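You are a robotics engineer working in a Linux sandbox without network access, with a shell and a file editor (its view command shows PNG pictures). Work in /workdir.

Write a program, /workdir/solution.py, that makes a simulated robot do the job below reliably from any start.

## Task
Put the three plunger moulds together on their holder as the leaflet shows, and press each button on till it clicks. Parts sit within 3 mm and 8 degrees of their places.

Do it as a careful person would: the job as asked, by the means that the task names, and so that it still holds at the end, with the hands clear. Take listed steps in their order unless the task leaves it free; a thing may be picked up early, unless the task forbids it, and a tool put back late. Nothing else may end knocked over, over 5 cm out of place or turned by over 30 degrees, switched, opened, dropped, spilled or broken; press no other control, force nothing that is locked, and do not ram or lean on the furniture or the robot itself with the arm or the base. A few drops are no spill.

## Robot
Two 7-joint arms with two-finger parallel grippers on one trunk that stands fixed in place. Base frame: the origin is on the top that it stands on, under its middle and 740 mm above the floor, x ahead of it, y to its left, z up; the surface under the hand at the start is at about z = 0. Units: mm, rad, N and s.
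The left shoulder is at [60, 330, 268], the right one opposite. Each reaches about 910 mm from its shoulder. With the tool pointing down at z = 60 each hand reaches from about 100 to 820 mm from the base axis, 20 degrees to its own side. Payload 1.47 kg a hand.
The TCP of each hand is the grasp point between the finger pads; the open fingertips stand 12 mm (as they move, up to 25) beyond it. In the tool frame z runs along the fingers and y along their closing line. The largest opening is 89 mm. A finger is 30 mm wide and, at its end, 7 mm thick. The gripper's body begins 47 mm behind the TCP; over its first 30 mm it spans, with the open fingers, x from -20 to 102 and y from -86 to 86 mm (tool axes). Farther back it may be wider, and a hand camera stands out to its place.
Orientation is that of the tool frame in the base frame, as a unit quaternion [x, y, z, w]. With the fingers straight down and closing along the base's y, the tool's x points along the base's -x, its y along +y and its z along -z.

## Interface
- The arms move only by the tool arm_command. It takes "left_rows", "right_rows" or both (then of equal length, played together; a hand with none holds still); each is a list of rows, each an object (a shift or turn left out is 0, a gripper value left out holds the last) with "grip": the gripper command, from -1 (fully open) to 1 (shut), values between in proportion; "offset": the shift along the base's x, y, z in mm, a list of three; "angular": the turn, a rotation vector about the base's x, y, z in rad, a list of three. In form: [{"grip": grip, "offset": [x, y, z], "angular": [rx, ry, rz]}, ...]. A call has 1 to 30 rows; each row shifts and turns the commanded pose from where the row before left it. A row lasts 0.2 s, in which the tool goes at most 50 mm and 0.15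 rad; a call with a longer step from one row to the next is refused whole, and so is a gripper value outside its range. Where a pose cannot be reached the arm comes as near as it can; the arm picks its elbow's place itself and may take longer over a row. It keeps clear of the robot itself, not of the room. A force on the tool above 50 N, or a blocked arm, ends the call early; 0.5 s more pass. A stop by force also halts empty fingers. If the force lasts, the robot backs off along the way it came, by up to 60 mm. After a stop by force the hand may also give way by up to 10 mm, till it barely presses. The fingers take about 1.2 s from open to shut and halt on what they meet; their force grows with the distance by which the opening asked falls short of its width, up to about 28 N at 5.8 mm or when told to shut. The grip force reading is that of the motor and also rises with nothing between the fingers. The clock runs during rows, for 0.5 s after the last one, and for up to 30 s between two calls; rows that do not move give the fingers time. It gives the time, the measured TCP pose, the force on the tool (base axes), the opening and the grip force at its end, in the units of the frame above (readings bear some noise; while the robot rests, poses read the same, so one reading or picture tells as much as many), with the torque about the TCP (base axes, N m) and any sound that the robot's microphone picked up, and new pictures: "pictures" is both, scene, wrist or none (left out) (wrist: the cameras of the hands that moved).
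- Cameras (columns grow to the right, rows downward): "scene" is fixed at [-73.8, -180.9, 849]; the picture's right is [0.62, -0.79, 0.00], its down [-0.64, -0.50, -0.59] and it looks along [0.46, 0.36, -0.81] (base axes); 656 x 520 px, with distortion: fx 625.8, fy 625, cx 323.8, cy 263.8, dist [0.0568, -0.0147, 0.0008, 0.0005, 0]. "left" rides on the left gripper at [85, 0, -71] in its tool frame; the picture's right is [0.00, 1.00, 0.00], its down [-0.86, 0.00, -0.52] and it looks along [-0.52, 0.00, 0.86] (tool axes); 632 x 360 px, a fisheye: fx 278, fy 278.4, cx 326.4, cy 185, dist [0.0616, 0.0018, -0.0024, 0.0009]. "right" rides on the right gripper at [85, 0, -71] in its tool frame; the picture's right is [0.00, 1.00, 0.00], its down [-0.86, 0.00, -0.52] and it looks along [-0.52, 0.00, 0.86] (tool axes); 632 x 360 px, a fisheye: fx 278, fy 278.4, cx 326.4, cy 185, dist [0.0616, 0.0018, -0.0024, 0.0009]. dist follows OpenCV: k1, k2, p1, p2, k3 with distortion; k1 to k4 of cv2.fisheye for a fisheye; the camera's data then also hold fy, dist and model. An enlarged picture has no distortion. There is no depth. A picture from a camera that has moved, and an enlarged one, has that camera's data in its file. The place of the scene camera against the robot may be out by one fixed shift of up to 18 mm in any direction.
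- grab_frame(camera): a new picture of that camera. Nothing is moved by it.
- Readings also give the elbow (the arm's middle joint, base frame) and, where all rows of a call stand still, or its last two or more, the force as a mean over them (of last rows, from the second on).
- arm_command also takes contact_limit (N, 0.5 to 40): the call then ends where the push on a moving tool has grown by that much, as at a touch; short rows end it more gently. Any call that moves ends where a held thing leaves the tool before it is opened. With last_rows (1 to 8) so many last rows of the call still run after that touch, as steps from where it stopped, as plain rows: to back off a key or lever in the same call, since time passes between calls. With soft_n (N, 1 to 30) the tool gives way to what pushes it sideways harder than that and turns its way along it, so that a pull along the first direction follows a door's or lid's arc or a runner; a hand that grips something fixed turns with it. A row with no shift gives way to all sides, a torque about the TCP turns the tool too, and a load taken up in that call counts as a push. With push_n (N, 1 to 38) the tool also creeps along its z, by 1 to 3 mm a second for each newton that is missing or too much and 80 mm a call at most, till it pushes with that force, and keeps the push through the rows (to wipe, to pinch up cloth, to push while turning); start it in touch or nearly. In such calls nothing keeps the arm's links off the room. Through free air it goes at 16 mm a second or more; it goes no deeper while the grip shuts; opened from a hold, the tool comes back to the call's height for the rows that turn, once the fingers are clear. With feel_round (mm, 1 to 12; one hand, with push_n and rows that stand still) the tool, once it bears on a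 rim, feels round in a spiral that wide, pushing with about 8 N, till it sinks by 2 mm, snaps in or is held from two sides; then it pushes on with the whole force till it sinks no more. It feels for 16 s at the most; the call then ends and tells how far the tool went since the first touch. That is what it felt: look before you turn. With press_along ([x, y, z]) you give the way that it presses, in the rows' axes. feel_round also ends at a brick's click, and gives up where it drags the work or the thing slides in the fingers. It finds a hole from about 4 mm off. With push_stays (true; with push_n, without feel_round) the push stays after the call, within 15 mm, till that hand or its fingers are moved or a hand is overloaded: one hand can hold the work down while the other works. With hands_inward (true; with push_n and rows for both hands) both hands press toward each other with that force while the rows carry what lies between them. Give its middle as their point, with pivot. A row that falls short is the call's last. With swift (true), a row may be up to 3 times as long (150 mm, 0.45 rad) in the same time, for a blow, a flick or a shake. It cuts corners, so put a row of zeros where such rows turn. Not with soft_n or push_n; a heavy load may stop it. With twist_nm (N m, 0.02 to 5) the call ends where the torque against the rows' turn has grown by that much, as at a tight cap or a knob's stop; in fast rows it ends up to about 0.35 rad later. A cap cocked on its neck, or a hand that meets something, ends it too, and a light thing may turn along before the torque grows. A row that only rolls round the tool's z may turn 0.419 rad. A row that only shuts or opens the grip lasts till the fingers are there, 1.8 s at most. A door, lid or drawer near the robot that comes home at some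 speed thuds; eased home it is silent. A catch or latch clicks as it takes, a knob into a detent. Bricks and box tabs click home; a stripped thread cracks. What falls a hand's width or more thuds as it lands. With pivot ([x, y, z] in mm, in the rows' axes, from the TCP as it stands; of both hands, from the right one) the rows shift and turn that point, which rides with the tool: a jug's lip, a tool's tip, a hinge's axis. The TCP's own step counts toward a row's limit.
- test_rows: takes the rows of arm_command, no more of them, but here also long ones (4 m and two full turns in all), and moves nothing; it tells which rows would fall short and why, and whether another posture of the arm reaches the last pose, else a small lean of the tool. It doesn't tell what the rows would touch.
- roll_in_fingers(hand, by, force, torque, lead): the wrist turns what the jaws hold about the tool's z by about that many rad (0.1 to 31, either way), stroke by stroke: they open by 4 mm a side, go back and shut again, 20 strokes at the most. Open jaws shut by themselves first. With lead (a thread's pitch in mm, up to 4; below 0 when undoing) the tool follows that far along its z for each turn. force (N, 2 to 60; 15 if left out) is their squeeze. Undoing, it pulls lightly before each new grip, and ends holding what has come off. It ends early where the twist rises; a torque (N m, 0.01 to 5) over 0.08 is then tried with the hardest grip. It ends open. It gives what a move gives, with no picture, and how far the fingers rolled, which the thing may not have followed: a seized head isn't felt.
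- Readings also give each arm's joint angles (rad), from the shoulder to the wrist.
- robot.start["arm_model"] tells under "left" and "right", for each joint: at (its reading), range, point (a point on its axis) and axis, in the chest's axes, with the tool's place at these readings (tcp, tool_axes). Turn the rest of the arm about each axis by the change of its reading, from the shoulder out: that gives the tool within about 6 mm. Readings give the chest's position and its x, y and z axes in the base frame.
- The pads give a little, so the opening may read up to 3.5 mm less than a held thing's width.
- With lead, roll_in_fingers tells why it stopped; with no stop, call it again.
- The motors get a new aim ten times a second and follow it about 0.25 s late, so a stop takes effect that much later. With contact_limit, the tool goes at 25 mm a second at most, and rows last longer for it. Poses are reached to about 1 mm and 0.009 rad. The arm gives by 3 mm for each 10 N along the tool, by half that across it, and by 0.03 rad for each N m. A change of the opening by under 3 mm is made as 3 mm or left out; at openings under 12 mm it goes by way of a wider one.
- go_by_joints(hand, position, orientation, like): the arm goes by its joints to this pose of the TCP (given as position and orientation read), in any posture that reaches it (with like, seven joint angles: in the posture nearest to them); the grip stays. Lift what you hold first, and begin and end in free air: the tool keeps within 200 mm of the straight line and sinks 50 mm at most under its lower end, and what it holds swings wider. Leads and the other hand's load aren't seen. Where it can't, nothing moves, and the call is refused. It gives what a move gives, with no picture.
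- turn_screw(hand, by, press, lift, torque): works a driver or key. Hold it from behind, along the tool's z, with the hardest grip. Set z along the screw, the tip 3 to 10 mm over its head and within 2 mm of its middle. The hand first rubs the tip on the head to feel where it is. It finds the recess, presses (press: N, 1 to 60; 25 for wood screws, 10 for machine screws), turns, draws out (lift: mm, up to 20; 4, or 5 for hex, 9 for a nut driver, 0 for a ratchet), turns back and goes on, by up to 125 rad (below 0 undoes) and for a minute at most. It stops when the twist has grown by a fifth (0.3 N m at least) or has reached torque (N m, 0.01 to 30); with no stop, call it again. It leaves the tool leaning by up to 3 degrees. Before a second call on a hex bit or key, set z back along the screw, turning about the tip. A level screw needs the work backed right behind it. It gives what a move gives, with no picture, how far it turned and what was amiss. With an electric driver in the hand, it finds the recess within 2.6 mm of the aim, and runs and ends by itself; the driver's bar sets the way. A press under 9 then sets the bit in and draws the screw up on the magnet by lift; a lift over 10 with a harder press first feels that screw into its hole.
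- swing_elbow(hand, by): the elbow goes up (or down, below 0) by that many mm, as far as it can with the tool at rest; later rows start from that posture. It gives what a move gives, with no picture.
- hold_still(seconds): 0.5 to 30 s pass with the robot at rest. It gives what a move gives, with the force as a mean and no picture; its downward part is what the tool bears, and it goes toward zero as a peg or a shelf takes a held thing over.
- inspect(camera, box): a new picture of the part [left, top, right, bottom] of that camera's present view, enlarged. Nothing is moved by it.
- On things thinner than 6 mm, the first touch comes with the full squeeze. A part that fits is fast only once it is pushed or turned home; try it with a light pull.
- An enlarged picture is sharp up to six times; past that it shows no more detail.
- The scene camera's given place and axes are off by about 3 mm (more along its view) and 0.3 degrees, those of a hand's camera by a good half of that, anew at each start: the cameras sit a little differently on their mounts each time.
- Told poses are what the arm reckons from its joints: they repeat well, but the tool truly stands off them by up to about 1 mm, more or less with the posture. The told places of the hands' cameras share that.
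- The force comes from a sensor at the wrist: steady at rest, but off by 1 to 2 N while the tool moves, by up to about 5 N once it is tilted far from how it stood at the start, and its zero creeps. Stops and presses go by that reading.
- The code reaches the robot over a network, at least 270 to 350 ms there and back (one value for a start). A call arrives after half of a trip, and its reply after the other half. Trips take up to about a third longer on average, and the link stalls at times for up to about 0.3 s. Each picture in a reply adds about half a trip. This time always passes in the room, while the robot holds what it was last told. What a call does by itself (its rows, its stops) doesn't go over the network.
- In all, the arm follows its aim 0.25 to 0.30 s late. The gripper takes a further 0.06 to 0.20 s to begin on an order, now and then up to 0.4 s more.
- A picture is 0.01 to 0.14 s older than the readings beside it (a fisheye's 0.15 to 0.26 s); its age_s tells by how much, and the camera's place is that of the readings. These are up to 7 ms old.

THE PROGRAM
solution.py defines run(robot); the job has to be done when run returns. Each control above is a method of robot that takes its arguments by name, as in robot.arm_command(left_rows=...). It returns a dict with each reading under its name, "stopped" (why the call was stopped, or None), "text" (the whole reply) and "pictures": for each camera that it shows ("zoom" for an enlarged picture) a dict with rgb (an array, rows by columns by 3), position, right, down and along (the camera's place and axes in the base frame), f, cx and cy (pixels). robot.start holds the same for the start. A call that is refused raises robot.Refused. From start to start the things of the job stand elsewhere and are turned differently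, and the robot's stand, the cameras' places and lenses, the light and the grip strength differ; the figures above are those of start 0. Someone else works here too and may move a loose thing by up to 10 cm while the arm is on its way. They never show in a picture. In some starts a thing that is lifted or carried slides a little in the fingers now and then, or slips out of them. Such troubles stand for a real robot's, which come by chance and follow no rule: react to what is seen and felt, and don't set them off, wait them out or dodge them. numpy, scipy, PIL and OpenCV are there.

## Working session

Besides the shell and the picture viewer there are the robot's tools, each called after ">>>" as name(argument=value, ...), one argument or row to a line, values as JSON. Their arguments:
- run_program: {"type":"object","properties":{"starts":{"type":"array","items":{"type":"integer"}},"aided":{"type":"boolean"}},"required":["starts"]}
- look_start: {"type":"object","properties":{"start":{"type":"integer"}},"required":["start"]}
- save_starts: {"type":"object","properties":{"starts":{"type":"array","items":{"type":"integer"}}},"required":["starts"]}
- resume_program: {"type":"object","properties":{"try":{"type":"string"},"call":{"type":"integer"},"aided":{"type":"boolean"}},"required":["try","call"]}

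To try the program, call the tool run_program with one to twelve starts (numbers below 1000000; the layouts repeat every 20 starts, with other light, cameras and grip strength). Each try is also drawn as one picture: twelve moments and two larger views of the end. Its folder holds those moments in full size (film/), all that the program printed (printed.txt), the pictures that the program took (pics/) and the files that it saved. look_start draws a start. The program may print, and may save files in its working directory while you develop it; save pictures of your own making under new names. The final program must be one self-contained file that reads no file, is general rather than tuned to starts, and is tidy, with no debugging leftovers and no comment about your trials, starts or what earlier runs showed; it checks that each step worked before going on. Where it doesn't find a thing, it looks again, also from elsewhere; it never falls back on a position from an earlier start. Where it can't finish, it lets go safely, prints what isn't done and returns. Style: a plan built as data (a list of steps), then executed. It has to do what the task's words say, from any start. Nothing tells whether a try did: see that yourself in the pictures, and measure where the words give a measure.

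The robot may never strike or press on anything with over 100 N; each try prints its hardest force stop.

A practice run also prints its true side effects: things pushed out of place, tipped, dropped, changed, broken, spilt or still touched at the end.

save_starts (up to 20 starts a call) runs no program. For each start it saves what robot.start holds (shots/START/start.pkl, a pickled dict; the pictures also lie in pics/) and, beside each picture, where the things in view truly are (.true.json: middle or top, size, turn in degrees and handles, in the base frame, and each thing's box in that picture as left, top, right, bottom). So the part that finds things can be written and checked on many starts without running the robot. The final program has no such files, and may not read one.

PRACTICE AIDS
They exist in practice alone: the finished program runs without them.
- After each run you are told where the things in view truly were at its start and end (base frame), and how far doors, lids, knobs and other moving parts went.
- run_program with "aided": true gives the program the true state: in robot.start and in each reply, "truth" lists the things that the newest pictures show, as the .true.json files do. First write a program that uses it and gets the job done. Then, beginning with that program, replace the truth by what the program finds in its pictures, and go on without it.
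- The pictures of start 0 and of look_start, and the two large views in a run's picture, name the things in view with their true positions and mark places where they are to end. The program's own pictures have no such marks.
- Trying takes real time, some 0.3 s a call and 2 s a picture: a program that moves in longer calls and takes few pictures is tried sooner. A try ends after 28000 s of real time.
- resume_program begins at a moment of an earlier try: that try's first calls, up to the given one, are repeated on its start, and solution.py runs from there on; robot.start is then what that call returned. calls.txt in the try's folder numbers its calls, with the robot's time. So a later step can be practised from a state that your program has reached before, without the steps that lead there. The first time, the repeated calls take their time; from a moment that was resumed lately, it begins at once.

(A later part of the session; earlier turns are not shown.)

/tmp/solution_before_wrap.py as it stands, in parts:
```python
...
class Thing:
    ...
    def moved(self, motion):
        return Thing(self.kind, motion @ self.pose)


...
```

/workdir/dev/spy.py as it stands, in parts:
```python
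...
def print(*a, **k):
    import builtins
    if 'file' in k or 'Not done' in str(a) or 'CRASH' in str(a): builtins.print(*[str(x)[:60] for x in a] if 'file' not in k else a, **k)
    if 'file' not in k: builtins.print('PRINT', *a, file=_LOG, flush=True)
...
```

View /workdir/runs/037_start2001/film.png

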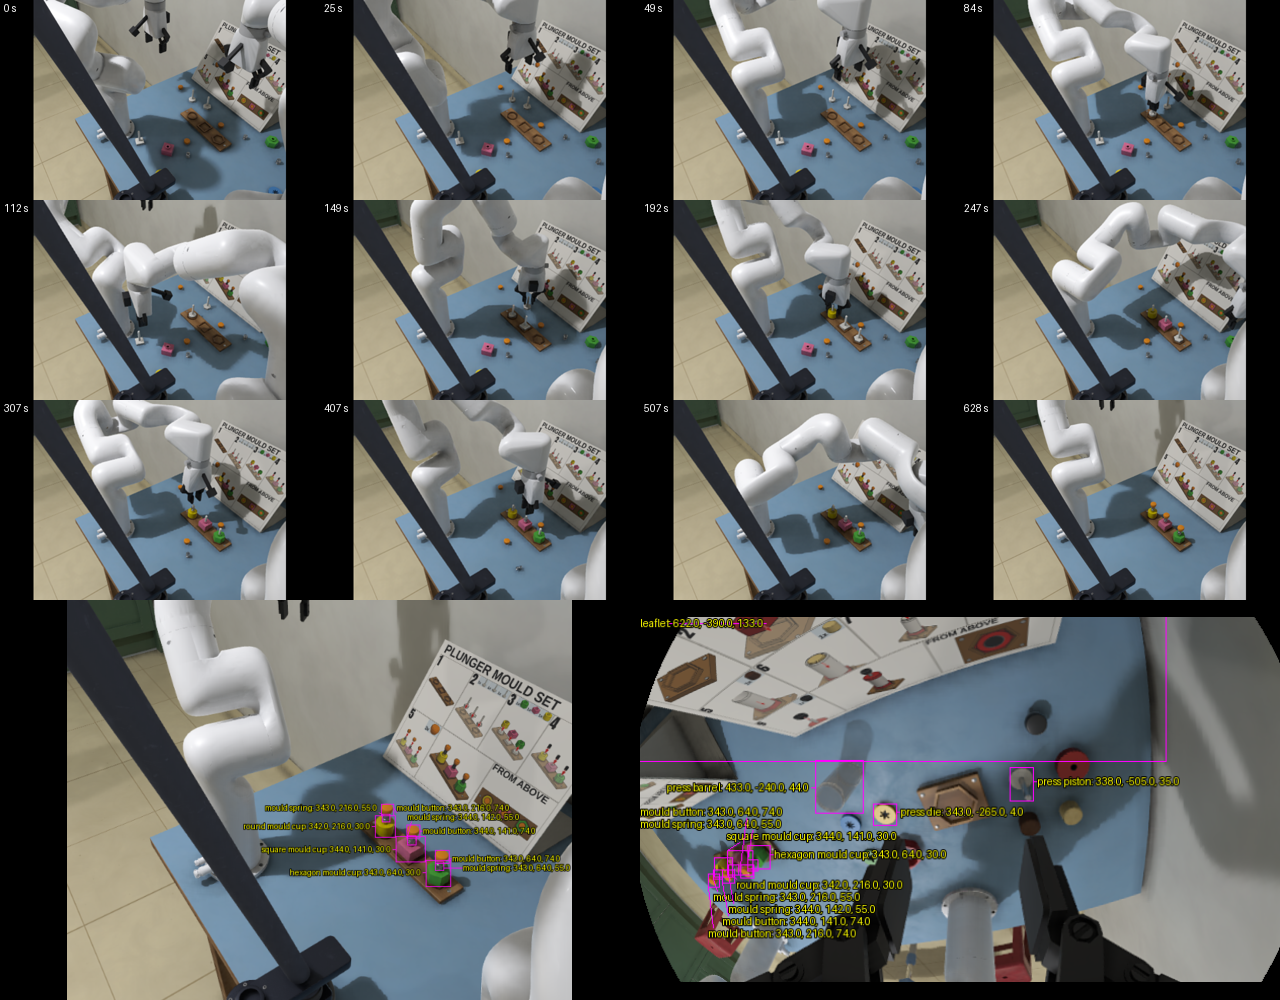

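View /workdir/runs/037_start2007/film.png

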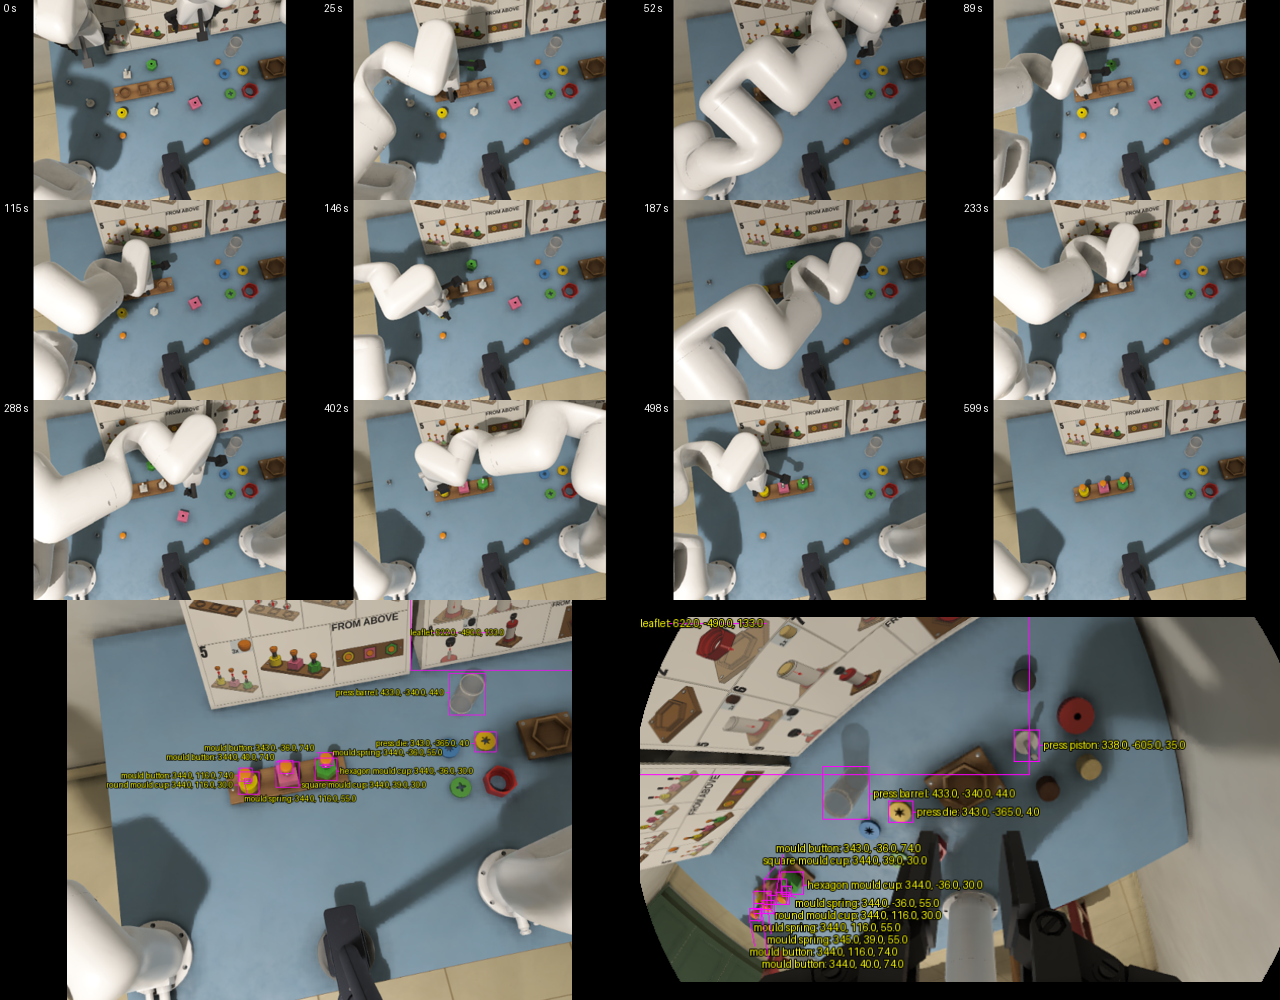

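```bash
cd /workdir && ls runs/037_start2001 runs/037_start2001/film && sed -n 1,12p runs/037_start2001/calls.txt && cat runs/037_start2001/printed.txt; grep -c -i "click\|snap" runs/037_start20*/calls.txt
```

```text
runs/037_start2001:
calls.txt
film
film.png
pics
printed.txt
solution.py

runs/037_start2001/film:
00_0s.png
01_25s.png
02_49s.png
03_84s.png
04_112s.png
05_149s.png
06_192s.png
07_247s.png
08_307s.png
09_407s.png
10_507s.png
11_628s.png
1 5.7 s arm_command
2 9.4 s arm_command
3 9.8 s grab_frame
4 12.1 s arm_command
5 12.4 s grab_frame
6 18.3 s arm_command
7 18.6 s grab_frame
8 20.9 s arm_command
9 21.3 s grab_frame
10 25.0 s arm_command
11 30.7 s arm_command
12 31.0 s grab_frame
To put a spring on the square mould: stopped in row 10 (left hand): the held thing left the tool; the commanded pose is now the measured one.
To put a spring on the hexagon mould: the spring had to be set down anew first.
All three moulds are together.
runs/037_start2000/calls.txt:0
runs/037_start2001/calls.txt:0
runs/037_start2002/calls.txt:0
runs/037_start2003/calls.txt:0
runs/037_start2004/calls.txt:0
runs/037_start2005/calls.txt:0
runs/037_start2006/calls.txt:0
runs/037_start2007/calls.txt:0
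runs/037_start2008/calls.txt:0
runs/037_start2009/calls.txt:0
```

>>> run_program(
  starts=[2010,2011,2012,2013,2014,2015,2016,2017,2018,2019],
  aided=false,
)

```text
start 2010: the program ran to its end; ended at 507 s after 302 calls; force stops 0; side effects: none; picture: runs/038_start2010/film.png
truly, at the start (base frame, mm): round stamp middle [407.0, 107.0, 32.0], turned -62.0 degrees; round mould cup middle [407.0, -222.0, 15.0], turned -36.0 degrees; mould spring middle [479.0, 296.0, 10.0], turned -93.0 degrees; square stamp middle [263.0, -88.0, 32.0], turned 28.0 degrees; square mould cup middle [237.0, -3.0, 15.0], turned 19.0 degrees; mould spring middle [381.0, 248.0, 10.0], turned -122.0 degrees; hexagon stamp middle [358.0, 304.0, 32.0], turned 24.0 degrees; hexagon mould cup middle [419.0, -56.0, 15.0], turned 114.0 degrees; mould spring middle [228.0, -202.0, 10.0], turned 41.0 degrees; mould button middle [157.0, -35.0, 8.0], turned -80.0 degrees; mould button middle [160.0, 163.0, 8.0], turned -69.0 degrees; mould button middle [434.0, 185.0, 8.0], turned -175.0 degrees; leaflet middle [622.0, 40.0, 133.0], turned -90.0 degrees; press barrel middle [433.0, -340.0, 44.0], turned -90.0 degrees; press die middle [343.0, -290.0, 4.0], turned -90.0 degrees; press die middle [258.0, -290.0, 4.0], turned -90.0 degrees
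truly, at the end (base frame, mm): round mould cup middle [342.0, 116.0, 30.0], turned -58.0 degrees; mould spring middle [344.0, 39.0, 55.0], turned -92.0 degrees; square stamp middle [343.0, 40.0, 42.0], turned 0.0 degrees; square mould cup middle [344.0, 39.0, 30.0], turned 1.0 degrees; mould spring middle [344.0, -37.0, 55.0], turned -127.0 degrees; hexagon stamp middle [343.0, -36.0, 42.0], turned 30.0 degrees; hexagon mould cup middle [344.0, -37.0, 30.0], turned 90.0 degrees; mould spring middle [343.0, 115.0, 55.0], turned 40.0 degrees; mould button middle [343.0, -36.0, 74.0], turned -87.0 degrees; mould button middle [343.0, 40.0, 74.0], turned -64.0 degrees; mould button middle [343.0, 116.0, 74.0], turned -168.0 degrees; leaflet middle [622.0, -490.0, 133.0], turned -90.0 degrees; press piston middle [338.0, -605.0, 35.0], turned -90.0 degrees; press barrel middle [433.0, -340.0, 44.0], turned -90.0 degrees; press die middle [343.0, -365.0, 4.0], turned -90.0 degrees; press ring middle [253.0, -365.0, 11.0], turned -60.0 degrees
To put a button on the square mould: the button has moved.
All three moulds are together.

start 2011: the program ran to its end; ended at 432 s after 267 calls; force stops 0; side effects: none; picture: runs/038_start2011/film.png
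truly, at the start (base frame, mm): round stamp middle [289.0, -145.0, 32.0], turned 85.0 degrees; round mould cup middle [279.0, 109.0, 15.0], turned -165.0 degrees; mould spring middle [232.0, 136.0, 10.0], turned 176.0 degrees; square stamp middle [481.0, 117.0, 32.0], turned -6.0 degrees; square mould cup middle [394.0, -174.0, 15.0], turned -154.0 degrees; mould spring middle [334.0, 312.0, 10.0], turned 157.0 degrees; hexagon stamp middle [465.0, 237.0, 32.0], turned 157.0 degrees; hexagon mould cup middle [188.0, -23.0, 15.0], turned 128.0 degrees; mould spring middle [440.0, -67.0, 10.0], turned -140.0 degrees; mould button middle [193.0, 43.0, 8.0], turned -154.0 degrees; mould button middle [221.0, -97.0, 8.0], turned 158.0 degrees; mould button middle [427.0, -21.0, 8.0], turned 104.0 degrees; leaflet middle [617.0, 7.0, 133.0], turned -90.0 degrees; press barrel middle [433.0, -340.0, 44.0], turned -90.0 degrees; press die middle [343.0, -290.0, 4.0], turned -90.0 degrees; press die middle [258.0, -290.0, 4.0], turned -90.0 degrees
truly, at the end (base frame, mm): round mould cup middle [344.0, 116.0, 30.0], turned -97.0 degrees; mould spring middle [342.0, 116.0, 55.0], turned 178.0 degrees; square stamp middle [344.0, 40.0, 42.0], turned 0.0 degrees; square mould cup middle [344.0, 40.0, 30.0], turned 180.0 degrees; mould spring middle [345.0, -36.0, 55.0], turned 168.0 degrees; hexagon stamp middle [344.0, -36.0, 42.0], turned 151.0 degrees; hexagon mould cup middle [344.0, -36.0, 30.0], turned 150.0 degrees; mould spring middle [344.0, 40.0, 55.0], turned -140.0 degrees; mould button middle [344.0, -36.0, 74.0], turned -161.0 degrees; mould button middle [344.0, 40.0, 74.0], turned 157.0 degrees; mould button middle [343.0, 116.0, 74.0], turned 97.0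 degrees; leaflet middle [622.0, -490.0, 133.0], turned -90.0 degrees; press piston middle [338.0, -605.0, 35.0], turned -90.0 degrees; press barrel middle [433.0, -340.0, 44.0], turned -90.0 degrees; press die middle [343.0, -365.0, 4.0], turned -90.0 degrees; press ring middle [253.0, -365.0, 11.0], turned -60.0 degrees
All three moulds are together.

start 2012: the program ran to its end; ended at 452 s after 264 calls; force stops 0; side effects: none; picture: runs/038_start2012/film.png
truly, at the start (base frame, mm): round stamp middle [192.0, 80.0, 32.0], turned -36.0 degrees; round mould cup middle [241.0, 7.0, 15.0], turned -97.0 degrees; mould spring middle [257.0, 121.0, 10.0], turned 162.0 degrees; square stamp middle [331.0, 237.0, 32.0], turned 168.0 degrees; square mould cup middle [387.0, -196.0, 15.0], turned 109.0 degrees; mould spring middle [489.0, 99.0, 10.0], turned 86.0 degrees; hexagon stamp middle [237.0, -194.0, 32.0], turned 151.0 degrees; hexagon mould cup middle [429.0, 76.0, 15.0], turned 60.0 degrees; mould spring middle [274.0, 69.0, 10.0], turned 104.0 degrees; mould button middle [418.0, -45.0, 8.0], turned 67.0 degrees; mould button middle [202.0, -71.0, 8.0], turned 15.0 degrees; mould button middle [289.0, -94.0, 8.0], turned -72.0 degrees; press barrel middle [433.0, -340.0, 44.0], turned -90.0 degrees; press die middle [343.0, -290.0, 4.0], turned -90.0 degrees; leaflet middle [622.0, 40.0, 133.0], turned -90.0 degrees; press die middle [258.0, -290.0, 4.0], turned -90.0 degrees
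truly, at the end (base frame, mm): round stamp middle [343.0, 116.0, 42.0], turned -28.0 degrees; round mould cup middle [344.0, 117.0, 30.0], turned -105.0 degrees; mould spring middle [344.0, -36.0, 55.0], turned 172.0 degrees; square stamp middle [343.0, 40.0, 42.0], turned -180.0 degrees; square mould cup middle [344.0, 40.0, 30.0], turned 90.0 degrees; mould spring middle [344.0, 116.0, 55.0], turned 132.0 degrees; hexagon stamp middle [343.0, -36.0, 42.0], turned 150.0 degrees; hexagon mould cup middle [344.0, -36.0, 30.0], turned 30.0 degrees; mould spring middle [344.0, 39.0, 55.0], turned 119.0 degrees; mould button middle [343.0, 116.0, 74.0], turned 61.0 degrees; mould button middle [343.0, -36.0, 74.0], turned 7.0 degrees; mould button middle [343.0, 40.0, 74.0], turned -57.0 degrees; leaflet middle [622.0, -490.0, 133.0], turned -90.0 degrees; press piston middle [338.0, -605.0, 35.0], turned -90.0 degrees; press barrel middle [433.0, -340.0, 44.0], turned -90.0 degrees; press die middle [343.0, -365.0, 4.0], turned -90.0 degrees
All three moulds are together.

start 2013: the program ran to its end; ended at 587 s after 352 calls; force stops 0; side effects: none; picture: runs/038_start2013/film.png
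truly, at the start (base frame, mm): round stamp middle [335.0, 254.0, 32.0], turned 155.0 degrees; round mould cup middle [170.0, 48.0, 15.0], turned 64.0 degrees; mould spring middle [131.0, 251.0, 10.0], turned 175.0 degrees; square stamp middle [414.0, 30.0, 32.0], turned 61.0 degrees; square mould cup middle [400.0, -203.0, 15.0], turned 99.0 degrees; mould spring middle [306.0, 316.0, 10.0], turned -80.0 degrees; hexagon stamp middle [187.0, 124.0, 32.0], turned -38.0 degrees; hexagon mould cup middle [268.0, 82.0, 15.0], turned -85.0 degrees; mould spring middle [395.0, 208.0, 10.0], turned -60.0 degrees; mould button middle [242.0, 8.0, 8.0], turned -21.0 degrees; mould button middle [255.0, 138.0, 8.0], turned 2.0 degrees; mould button middle [222.0, -56.0, 8.0], turned 35.0 degrees; leaflet middle [584.0, 113.0, 133.0], turned -88.0 degrees; press barrel middle [433.0, -340.0, 44.0], turned -90.0 degrees; press die middle [343.0, -290.0, 4.0], turned -90.0 degrees; press die middle [258.0, -290.0, 4.0], turned -90.0 degrees
truly, at the end (base frame, mm): round stamp middle [343.0, 116.0, 42.0], turned 162.0 degrees; round mould cup middle [344.0, 115.0, 30.0], turned 54.0 degrees; mould spring middle [343.0, -37.0, 55.0], turned -63.0 degrees; square stamp middle [343.0, 40.0, 42.0], turned 90.0 degrees; square mould cup middle [344.0, 40.0, 30.0], turned 90.0 degrees; mould spring middle [344.0, 115.0, 55.0], turned -72.0 degrees; hexagon stamp middle [343.0, -36.0, 42.0], turned -90.0 degrees; hexagon mould cup middle [343.0, -37.0, 30.0], turned -30.0 degrees; mould spring middle [343.0, 40.0, 55.0], turned -59.0 degrees; mould button middle [343.0, -36.0, 74.0], turned -29.0 degrees; mould button middle [343.0, 116.0, 74.0], turned 10.0 degrees; mould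 button middle [343.0, 40.0, 74.0], turned 35.0 degrees; leaflet middle [622.0, -490.0, 133.0], turned -90.0 degrees; press piston middle [338.0, -605.0, 35.0], turned -90.0 degrees; press barrel middle [433.0, -340.0, 44.0], turned -90.0 degrees; press die middle [343.0, -365.0, 4.0], turned -90.0 degrees
To put the square cup over its stamp: stopped in row 11 (left hand): the held thing left the tool; the commanded pose is now the measured one.
To put the square cup over its stamp: the square cup had to be set down anew first.
All three moulds are together.

start 2014: the program ran to its end; ended at 481 s after 294 calls; force stops 0; side effects: none; picture: runs/038_start2014/film.png
truly, at the start (base frame, mm): round stamp middle [121.0, 115.0, 32.0], turned 161.0 degrees; round mould cup middle [469.0, 26.0, 15.0], turned -95.0 degrees; mould spring middle [201.0, 192.0, 10.0], turned -22.0 degrees; square stamp middle [407.0, 312.0, 32.0], turned 146.0 degrees; square mould cup middle [272.0, -118.0, 15.0], turned -14.0 degrees; mould spring middle [69.0, 210.0, 10.0], turned -87.0 degrees; hexagon stamp middle [237.0, 366.0, 32.0], turned -110.0 degrees; hexagon mould cup middle [250.0, 153.0, 15.0], turned -91.0 degrees; mould spring middle [431.0, 212.0, 10.0], turned -113.0 degrees; mould button middle [246.0, 281.0, 8.0], turned -120.0 degrees; mould button middle [214.0, 31.0, 8.0], turned 111.0 degrees; mould button middle [482.0, 80.0, 8.0], turned 97.0 degrees; leaflet middle [624.0, 113.0, 133.0], turned -91.0 degrees; press die middle [343.0, -240.0, 4.0], turned -90.0 degrees; press barrel middle [433.0, -290.0, 44.0], turned -90.0 degrees
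truly, at the end (base frame, mm): round stamp middle [343.0, 165.0, 42.0], turned 160.0 degrees; round mould cup middle [343.0, 166.0, 30.0], turned -64.0 degrees; mould spring middle [342.0, 165.0, 55.0], turned -27.0 degrees; square stamp middle [342.0, 90.0, 42.0], turned 180.0 degrees; square mould cup middle [342.0, 89.0, 30.0], turned 0.0 degrees; mould spring middle [342.0, 89.0, 55.0], turned -100.0 degrees; hexagon stamp middle [342.0, 14.0, 42.0], turned -90.0 degrees; hexagon mould cup middle [342.0, 14.0, 30.0], turned -90.0 degrees; mould spring middle [341.0, 14.0, 55.0], turned -112.0 degrees; mould button middle [343.0, 165.0, 74.0], turned -120.0 degrees; mould button middle [342.0, 14.0, 74.0], turned 108.0 degrees; mould button middle [342.0, 90.0, 74.0], turned 131.0 degrees; leaflet middle [622.0, -440.0, 133.0], turned -90.0 degrees; press piston middle [338.0, -555.0, 35.0], turned -90.0 degrees; press barrel middle [433.0, -290.0, 44.0], turned -90.0 degrees; press die middle [343.0, -315.0, 4.0], turned -90.0 degrees
All three moulds are together.

start 2015: the program ran to its end; ended at 439 s after 262 calls; force stops 0; side effects: none; picture: runs/038_start2015/film.png
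truly, at the start (base frame, mm): round stamp middle [239.0, 192.0, 32.0], turned -1.0 degrees; round mould cup middle [433.0, 45.0, 15.0], turned -172.0 degrees; mould spring middle [122.0, -107.0, 10.0], turned 172.0 degrees; square stamp middle [197.0, 117.0, 32.0], turned -124.0 degrees; square mould cup middle [63.0, -98.0, 15.0], turned -44.0 degrees; mould spring middle [292.0, -91.0, 10.0], turned -34.0 degrees; hexagon stamp middle [235.0, -163.0, 32.0], turned 177.0 degrees; hexagon mould cup middle [299.0, -231.0, 15.0], turned 3.0 degrees; mould spring middle [456.0, 135.0, 10.0], turned -110.0 degrees; mould button middle [254.0, 80.0, 8.0], turned 75.0 degrees; mould button middle [341.0, -148.0, 8.0], turned -64.0 degrees; mould button middle [410.0, -92.0, 8.0], turned -91.0 degrees; leaflet middle [608.0, 48.0, 133.0], turned -91.0 degrees; press barrel middle [433.0, -340.0, 44.0], turned -90.0 degrees; press die middle [343.0, -290.0, 4.0], turned -90.0 degrees; press die middle [258.0, -290.0, 4.0], turned -90.0 degrees
truly, at the end (base frame, mm): round stamp middle [343.0, 117.0, 42.0], turned 7.0 degrees; round mould cup middle [344.0, 117.0, 30.0], turned -163.0 degrees; mould spring middle [344.0, -35.0, 55.0], turned 173.0 degrees; square stamp middle [343.0, 40.0, 42.0], turned 180.0 degrees; square mould cup middle [344.0, 40.0, 30.0], turned -90.0 degrees; mould spring middle [344.0, 117.0, 55.0], turned -13.0 degrees; hexagon stamp middle [343.0, -36.0, 42.0], turned 150.0 degrees; hexagon mould cup middle [344.0, -35.0, 30.0], turned 30.0 degrees; mould spring middle [344.0, 40.0, 55.0], turned -110.0 degrees; mould button middle [343.0, -36.0, 74.0], turned 83.0 degrees; mould button middle [343.0, 117.0, 74.0], turned -56.0 degrees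; mould button middle [343.0, 40.0, 74.0], turned -91.0 degrees; leaflet middle [622.0, -490.0, 133.0], turned -90.0 degrees; press piston middle [338.0, -605.0, 35.0], turned -90.0 degrees; press barrel middle [433.0, -340.0, 44.0], turned -90.0 degrees; press die middle [343.0, -365.0, 4.0], turned -90.0 degrees
All three moulds are together.

start 2016: the program ran to its end; ended at 520 s after 301 calls; force stops 0; side effects: none; picture: runs/038_start2016/film.png
truly, at the start (base frame, mm): round stamp middle [425.0, 48.0, 32.0], turned 103.0 degrees; round mould cup middle [258.0, 24.0, 15.0], turned 32.0 degrees; mould spring middle [429.0, 117.0, 10.0], turned -149.0 degrees; square stamp middle [454.0, 173.0, 32.0], turned -3.0 degrees; square mould cup middle [134.0, 6.0, 15.0], turned 137.0 degrees; mould spring middle [290.0, 191.0, 10.0], turned 167.0 degrees; hexagon stamp middle [142.0, 124.0, 32.0], turned 98.0 degrees; hexagon mould cup middle [425.0, -38.0, 15.0], turned 77.0 degrees; mould spring middle [354.0, 233.0, 10.0], turned -120.0 degrees; mould button middle [315.0, 255.0, 8.0], turned 1.0 degrees; mould button middle [176.0, -126.0, 8.0], turned -65.0 degrees; mould button middle [308.0, -112.0, 8.0], turned 155.0 degrees; leaflet middle [622.0, 40.0, 133.0], turned -90.0 degrees; press barrel middle [433.0, -340.0, 44.0], turned -90.0 degrees; press die middle [343.0, -290.0, 4.0], turned -90.0 degrees
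truly, at the end (base frame, mm): round stamp middle [342.0, 116.0, 42.0], turned 112.0 degrees; round mould cup middle [343.0, 116.0, 30.0], turned 41.0 degrees; mould spring middle [343.0, 39.0, 55.0], turned -145.0 degrees; square stamp middle [343.0, 40.0, 42.0], turned -1.0 degrees; square mould cup middle [343.0, 39.0, 30.0], turned 90.0 degrees; mould spring middle [343.0, 115.0, 55.0], turned 156.0 degrees; hexagon stamp middle [343.0, -37.0, 42.0], turned 90.0 degrees; hexagon mould cup middle [344.0, -37.0, 30.0], turned 30.0 degrees; mould spring middle [344.0, -38.0, 55.0], turned -126.0 degrees; mould button middle [343.0, 40.0, 74.0], turned -55.0 degrees; mould button middle [343.0, -37.0, 74.0], turned -73.0 degrees; mould button middle [342.0, 116.0, 74.0], turned 148.0 degrees; leaflet middle [622.0, -490.0, 133.0], turned -90.0 degrees; press piston middle [338.0, -605.0, 35.0], turned -90.0 degrees; press barrel middle [433.0, -340.0, 44.0], turned -90.0 degrees; press die middle [343.0, -365.0, 4.0], turned -90.0 degrees
To put a button on the round mould: the button has moved.
All three moulds are together.

start 2017: the program ran to its end; ended at 453 s after 266 calls; force stops 0; side effects: none; picture: runs/038_start2017/film.png
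truly, at the start (base frame, mm): round stamp middle [249.0, 173.0, 32.0], turned -14.0 degrees; round mould cup middle [448.0, -44.0, 15.0], turned 64.0 degrees; mould spring middle [476.0, 266.0, 10.0], turned -174.0 degrees; square stamp middle [303.0, 215.0, 32.0], turned -20.0 degrees; square mould cup middle [218.0, -168.0, 15.0], turned -9.0 degrees; mould spring middle [296.0, 305.0, 10.0], turned -33.0 degrees; hexagon stamp middle [167.0, 75.0, 32.0], turned -53.0 degrees; hexagon mould cup middle [414.0, -213.0, 15.0], turned 94.0 degrees; mould spring middle [345.0, 315.0, 10.0], turned -101.0 degrees; mould button middle [475.0, -159.0, 8.0], turned 120.0 degrees; mould button middle [275.0, -75.0, 8.0], turned -29.0 degrees; mould button middle [389.0, 196.0, 8.0], turned -147.0 degrees; leaflet middle [622.0, 40.0, 133.0], turned -90.0 degrees; press barrel middle [433.0, -340.0, 44.0], turned -90.0 degrees; press die middle [343.0, -290.0, 4.0], turned -90.0 degrees; press die middle [258.0, -290.0, 4.0], turned -90.0 degrees
truly, at the end (base frame, mm): round stamp middle [343.0, 116.0, 42.0], turned 25.0 degrees; round mould cup middle [343.0, 116.0, 30.0], turned 55.0 degrees; mould spring middle [342.0, 116.0, 55.0], turned -172.0 degrees; square stamp middle [343.0, 40.0, 42.0], turned 0.0 degrees; square mould cup middle [343.0, 39.0, 30.0], turned 0.0 degrees; mould spring middle [343.0, -37.0, 55.0], turned -29.0 degrees; hexagon stamp middle [343.0, -36.0, 42.0], turned -30.0 degrees; hexagon mould cup middle [342.0, -36.0, 30.0], turned 30.0 degrees; mould spring middle [343.0, 40.0, 55.0], turned -117.0 degrees; mould button middle [343.0, 40.0, 74.0], turned 134.0 degrees; mould button middle [343.0, -36.0, 74.0], turned -6.0 degrees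; mould button middle [343.0, 116.0, 74.0], turned -138.0 degrees; leaflet middle [622.0, -490.0, 133.0], turned -90.0 degrees; press piston middle [338.0, -605.0, 35.0], turned -90.0 degrees; press barrel middle [433.0, -340.0, 44.0], turned -90.0 degrees; press die middle [343.0, -365.0, 4.0], turned -90.0 degrees
All three moulds are together.

start 2018: the program ran to its end; ended at 448 s after 284 calls; force stops 0; side effects: none; picture: runs/038_start2018/film.png
truly, at the start (base frame, mm): round stamp middle [422.0, 32.0, 32.0], turned -71.0 degrees; round mould cup middle [406.0, 159.0, 15.0], turned 8.0 degrees; mould spring middle [202.0, 157.0, 10.0], turned -15.0 degrees; square stamp middle [372.0, 296.0, 32.0], turned 54.0 degrees; square mould cup middle [423.0, -84.0, 15.0], turned -37.0 degrees; mould spring middle [443.0, 79.0, 10.0], turned -147.0 degrees; hexagon stamp middle [184.0, 284.0, 32.0], turned 135.0 degrees; hexagon mould cup middle [349.0, -169.0, 15.0], turned -90.0 degrees; mould spring middle [432.0, -168.0, 10.0], turned -40.0 degrees; mould button middle [308.0, -69.0, 8.0], turned 46.0 degrees; mould button middle [455.0, 122.0, 8.0], turned -4.0 degrees; mould button middle [467.0, 197.0, 8.0], turned 49.0 degrees; leaflet middle [611.0, 32.0, 133.0], turned -93.0 degrees; press barrel middle [433.0, -290.0, 44.0], turned -90.0 degrees; press die middle [343.0, -240.0, 4.0], turned -90.0 degrees; press die middle [258.0, -240.0, 4.0], turned -90.0 degrees
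truly, at the end (base frame, mm): round stamp middle [342.0, 166.0, 42.0], turned -71.0 degrees; round mould cup middle [342.0, 166.0, 30.0], turned -36.0 degrees; mould spring middle [342.0, 89.0, 55.0], turned -23.0 degrees; square stamp middle [342.0, 90.0, 42.0], turned 90.0 degrees; square mould cup middle [342.0, 89.0, 30.0], turned 0.0 degrees; mould spring middle [343.0, 14.0, 55.0], turned -136.0 degrees; hexagon stamp middle [343.0, 14.0, 42.0], turned 150.0 degrees; hexagon mould cup middle [343.0, 14.0, 30.0], turned -90.0 degrees; mould spring middle [342.0, 166.0, 55.0], turned -45.0 degrees; mould button middle [343.0, 14.0, 74.0], turned 43.0 degrees; mould button middle [342.0, 90.0, 74.0], turned -14.0 degrees; mould button middle [342.0, 166.0, 74.0], turned 64.0 degrees; leaflet middle [622.0, -440.0, 133.0], turned -90.0 degrees; press piston middle [338.0, -555.0, 35.0], turned -90.0 degrees; press barrel middle [433.0, -290.0, 44.0], turned -90.0 degrees; press die middle [343.0, -315.0, 4.0], turned -90.0 degrees
All three moulds are together.

start 2019: the program ran to its end; ended at 565 s after 336 calls; force stops 0; side effects: none; picture: runs/038_start2019/film.png
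truly, at the start (base frame, mm): round stamp middle [455.0, 77.0, 32.0], turned -152.0 degrees; round mould cup middle [445.0, 170.0, 15.0], turned -155.0 degrees; mould spring middle [477.0, 22.0, 10.0], turned -148.0 degrees; square stamp middle [108.0, 159.0, 32.0], turned 118.0 degrees; square mould cup middle [217.0, 18.0, 15.0], turned 71.0 degrees; mould spring middle [318.0, 256.0, 10.0], turned 32.0 degrees; hexagon stamp middle [376.0, 249.0, 32.0], turned 31.0 degrees; hexagon mould cup middle [183.0, -151.0, 15.0], turned 95.0 degrees; mould spring middle [423.0, -8.0, 10.0], turned 82.0 degrees; mould button middle [209.0, 112.0, 8.0], turned -115.0 degrees; mould button middle [434.0, 264.0, 8.0], turned -149.0 degrees; mould button middle [365.0, 377.0, 8.0], turned 172.0 degrees; leaflet middle [622.0, 90.0, 133.0], turned -90.0 degrees; press barrel middle [433.0, -290.0, 44.0], turned -90.0 degrees; press die middle [343.0, -240.0, 4.0], turned -90.0 degrees; press die middle [258.0, -240.0, 4.0], turned -90.0 degrees
truly, at the end (base frame, mm): round stamp middle [343.0, 166.0, 42.0], turned -151.0 degrees; round mould cup middle [344.0, 166.0, 30.0], turned -171.0 degrees; mould spring middle [343.0, 89.0, 55.0], turned -122.0 degrees; square stamp middle [343.0, 90.0, 42.0], turned 90.0 degrees; square mould cup middle [343.0, 89.0, 30.0], turned -1.0 degrees; mould spring middle [342.0, 12.0, 55.0], turned 30.0 degrees; hexagon stamp middle [343.0, 13.0, 42.0], turned 30.0 degrees; hexagon mould cup middle [342.0, 13.0, 30.0], turned 90.0 degrees; mould spring middle [345.0, 166.0, 55.0], turned 99.0 degrees; mould button middle [343.0, 13.0, 74.0], turned -118.0 degrees; mould button middle [343.0, 166.0, 74.0], turned -148.0 degrees;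 mould button middle [343.0, 90.0, 74.0], turned 177.0 degrees; leaflet middle [622.0, -440.0, 133.0], turned -90.0 degrees; press piston middle [338.0, -555.0, 35.0], turned -90.0 degrees; press barrel middle [433.0, -290.0, 44.0], turned -90.0 degrees; press die middle [343.0, -315.0, 4.0], turned -90.0 degrees
To set the square stamp in its seat: stopped in row 12 (right hand): the held thing left the tool; the commanded pose is now the measured one.
To put the square cup over its stamp: stopped in row 11 (left hand): the held thing left the tool; the commanded pose is now the measured one.
All three moulds are together.
```

View /workdir/runs/038_start2010/film.png

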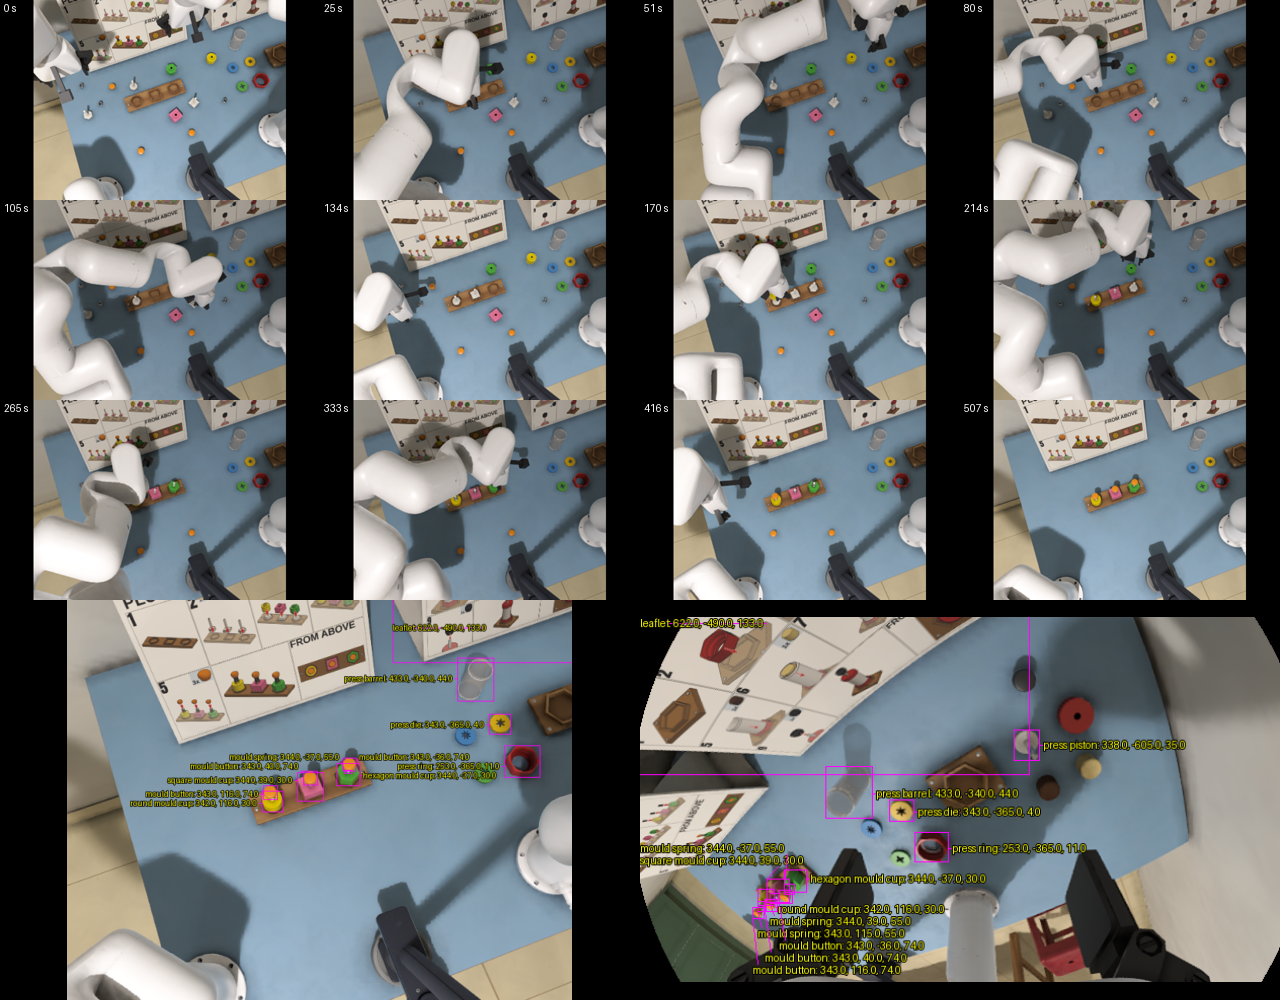

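View /workdir/runs/038_start2011/film.png

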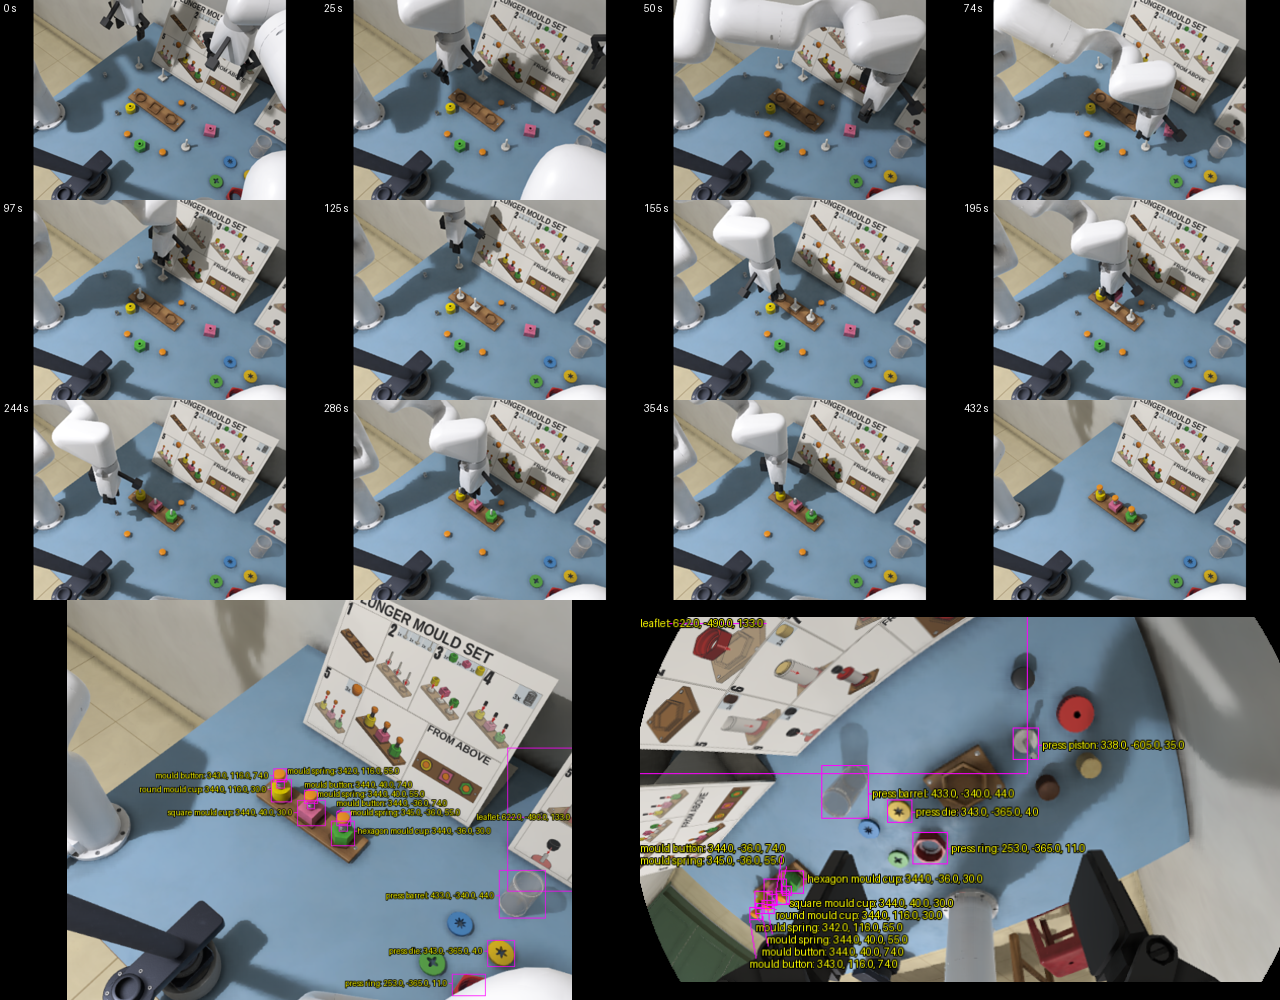

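View /workdir/runs/038_start2019/film.png

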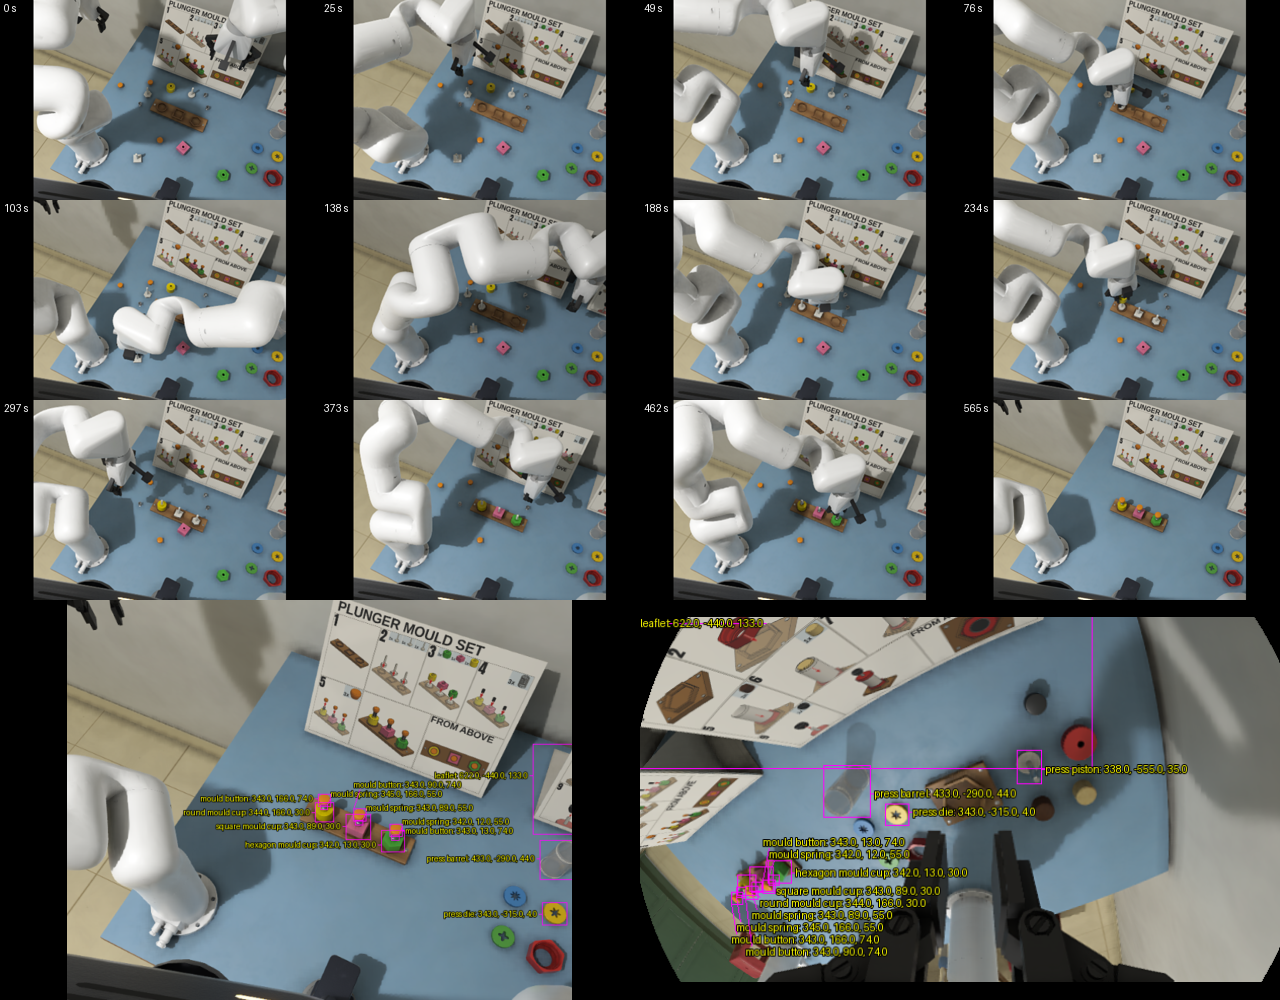

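```bash
cd /workdir && cat mont.py | head -30; for s in 2010 2016; do echo == $s; ls runs/038_start$s/pics | grep png | tr '\n' ' ' | cut -c1-2500; echo; done; md5sum solution.py runs/03[78]_start20*/solution.py | cut -c1-32 | sort | uniq -c
```

```text
import sys
from PIL import Image
def mont(files,out,cols=2,scale=1.0):
    ims=[Image.open(f).convert('RGB') if isinstance(f,str) else Image.fromarray(f) for f in files]
    ims=[i.resize((int(i.width*scale),int(i.height*scale)),Image.LANCZOS) if scale!=1 else i for i in ims]
    w=max(i.width for i in ims);h=max(i.height for i in ims)
    W=Image.new('RGB',(w*cols,h*((len(ims)+cols-1)//cols)))
    for k,i in enumerate(ims): W.paste(i,((k%cols)*w,(k//cols)*h))
    W.save(out)
if __name__=='__main__':
    mont(sys.argv[4:],sys.argv[1],int(sys.argv[2]),float(sys.argv[3]))
== 2010
000_left.png 000_right.png 000_scene.png 006_left.png 010_left.png 013_left.png 015_left.png 020_left.png 022_left.png 025_left.png 027_left.png 030_left.png 032_left.png 035_left.png 037_left.png 041_zoom.png 048_zoom.png 053_zoom.png 054_zoom.png 060_zoom.png 064_zoom.png 070_zoom.png 075_zoom.png 076_zoom.png 082_zoom.png 085_zoom.png 091_zoom.png 096_zoom.png 097_zoom.png 103_zoom.png 107_zoom.png 108_zoom.png 114_zoom.png 119_zoom.png 120_zoom.png 126_zoom.png 129_zoom.png 135_zoom.png 139_zoom.png 140_zoom.png 146_zoom.png 150_zoom.png 151_zoom.png 156_zoom.png 161_zoom.png 162_zoom.png 168_zoom.png 171_zoom.png 172_zoom.png 179_zoom.png 184_zoom.png 185_zoom.png 190_zoom.png 194_zoom.png 195_zoom.png 200_zoom.png 205_zoom.png 206_zoom.png 211_zoom.png 214_zoom.png 215_zoom.png 221_zoom.png 226_zoom.png 227_zoom.png 232_zoom.png 235_zoom.png 241_zoom.png 245_zoom.png 246_zoom.png 256_zoom.png 259_zoom.png 260_zoom.png 265_zoom.png 269_left.png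 271_left.png 273_left.png 275_left.png 277_left.png 279_left.png 281_left.png 284_left.png 287_zoom.png 290_zoom.png 293_zoom.png 297_zoom.png 298_zoom.png 303_zoom.png 307_zoom.png 308_zoom.png 319_zoom.png 322_zoom.png 323_zoom.png 328_zoom.png 333_zoom.png 334_zoom.png 344_zoom.png 

== 2016
000_left.png 000_right.png 000_scene.png 006_left.png 009_left.png 012_left.png 014_left.png 019_left.png 022_left.png 025_left.png 027_left.png 030_left.png 032_left.png 035_left.png 037_left.png 041_zoom.png 048_zoom.png 053_zoom.png 054_zoom.png 060_zoom.png 064_zoom.png 070_zoom.png 075_zoom.png 076_zoom.png 082_zoom.png 086_zoom.png 092_zoom.png 097_zoom.png 098_zoom.png 104_zoom.png 107_zoom.png 113_zoom.png 118_zoom.png 119_zoom.png 125_zoom.png 128_zoom.png 134_zoom.png 139_zoom.png 140_zoom.png 146_zoom.png 149_zoom.png 155_zoom.png 159_zoom.png 160_zoom.png 166_zoom.png 169_zoom.png 170_zoom.png 176_zoom.png 180_zoom.png 181_zoom.png 187_zoom.png 190_zoom.png 191_zoom.png 197_zoom.png 201_zoom.png 202_zoom.png 208_zoom.png 211_zoom.png 212_zoom.png 218_zoom.png 222_zoom.png 223_zoom.png 230_zoom.png 233_zoom.png 234_zoom.png 240_zoom.png 243_left.png 245_left.png 247_left.png 249_left.png 252_left.png 254_left.png 256_left.png 258_left.png 261_zoom.png 265_zoom.png 268_zoom.png 271_zoom.png 276_zoom.png 281_zoom.png 282_zoom.png 292_zoom.png 296_zoom.png 301_zoom.png 305_zoom.png 306_zoom.png 317_zoom.png 320_zoom.png 321_zoom.png 326_zoom.png 330_zoom.png 332_zoom.png 343_zoom.png 

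     21 56f5f7468af76b84079c58488c26ef66
```

```bash
cd /workdir && python - <<'EOF'
from PIL import Image
fs=[f'runs/038_start2010/pics/{n}_zoom.png' for n in ('259','260','265','256')]+[f'runs/038_start2016/pics/{n}_zoom.png' for n in ('233','234','240','292')]
W=Image.new('RGB',(4*300,2*300))
for k,f in enumerate(fs): W.paste(Image.open(f).convert('RGB').resize((300,300)),((k%4)*300,(k//4)*300))
W.save('/tmp/moved.png')
fs=['runs/038_start2013/film/'+n for n in sorted(__import__('os').listdir('runs/038_start2013/film'))]
print(fs)
W=Image.new('RGB',(3*437,2*347))
import os
sel=[f'runs/038_start{s}/film/'+sorted(os.listdir(f'runs/038_start{s}/film'))[-1] for s in (2012,2013,2014,2015,2016,2017,2018)]
W=Image.new('RGB',(4*394,2*312))
for k,f in enumerate(sel): W.paste(Image.open(f).convert('RGB').resize((394,312)),((k%4)*394,(k//4)*312))
W.save('/tmp/ends.png')
EOF
```

```text
['runs/038_start2013/film/00_0s.png', 'runs/038_start2013/film/01_30s.png', 'runs/038_start2013/film/02_54s.png', 'runs/038_start2013/film/03_87s.png', 'runs/038_start2013/film/04_113s.png', 'runs/038_start2013/film/05_143s.png', 'runs/038_start2013/film/06_182s.png', 'runs/038_start2013/film/07_231s.png', 'runs/038_start2013/film/08_291s.png', 'runs/038_start2013/film/09_385s.png', 'runs/038_start2013/film/10_479s.png', 'runs/038_start2013/film/11_587s.png']
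```

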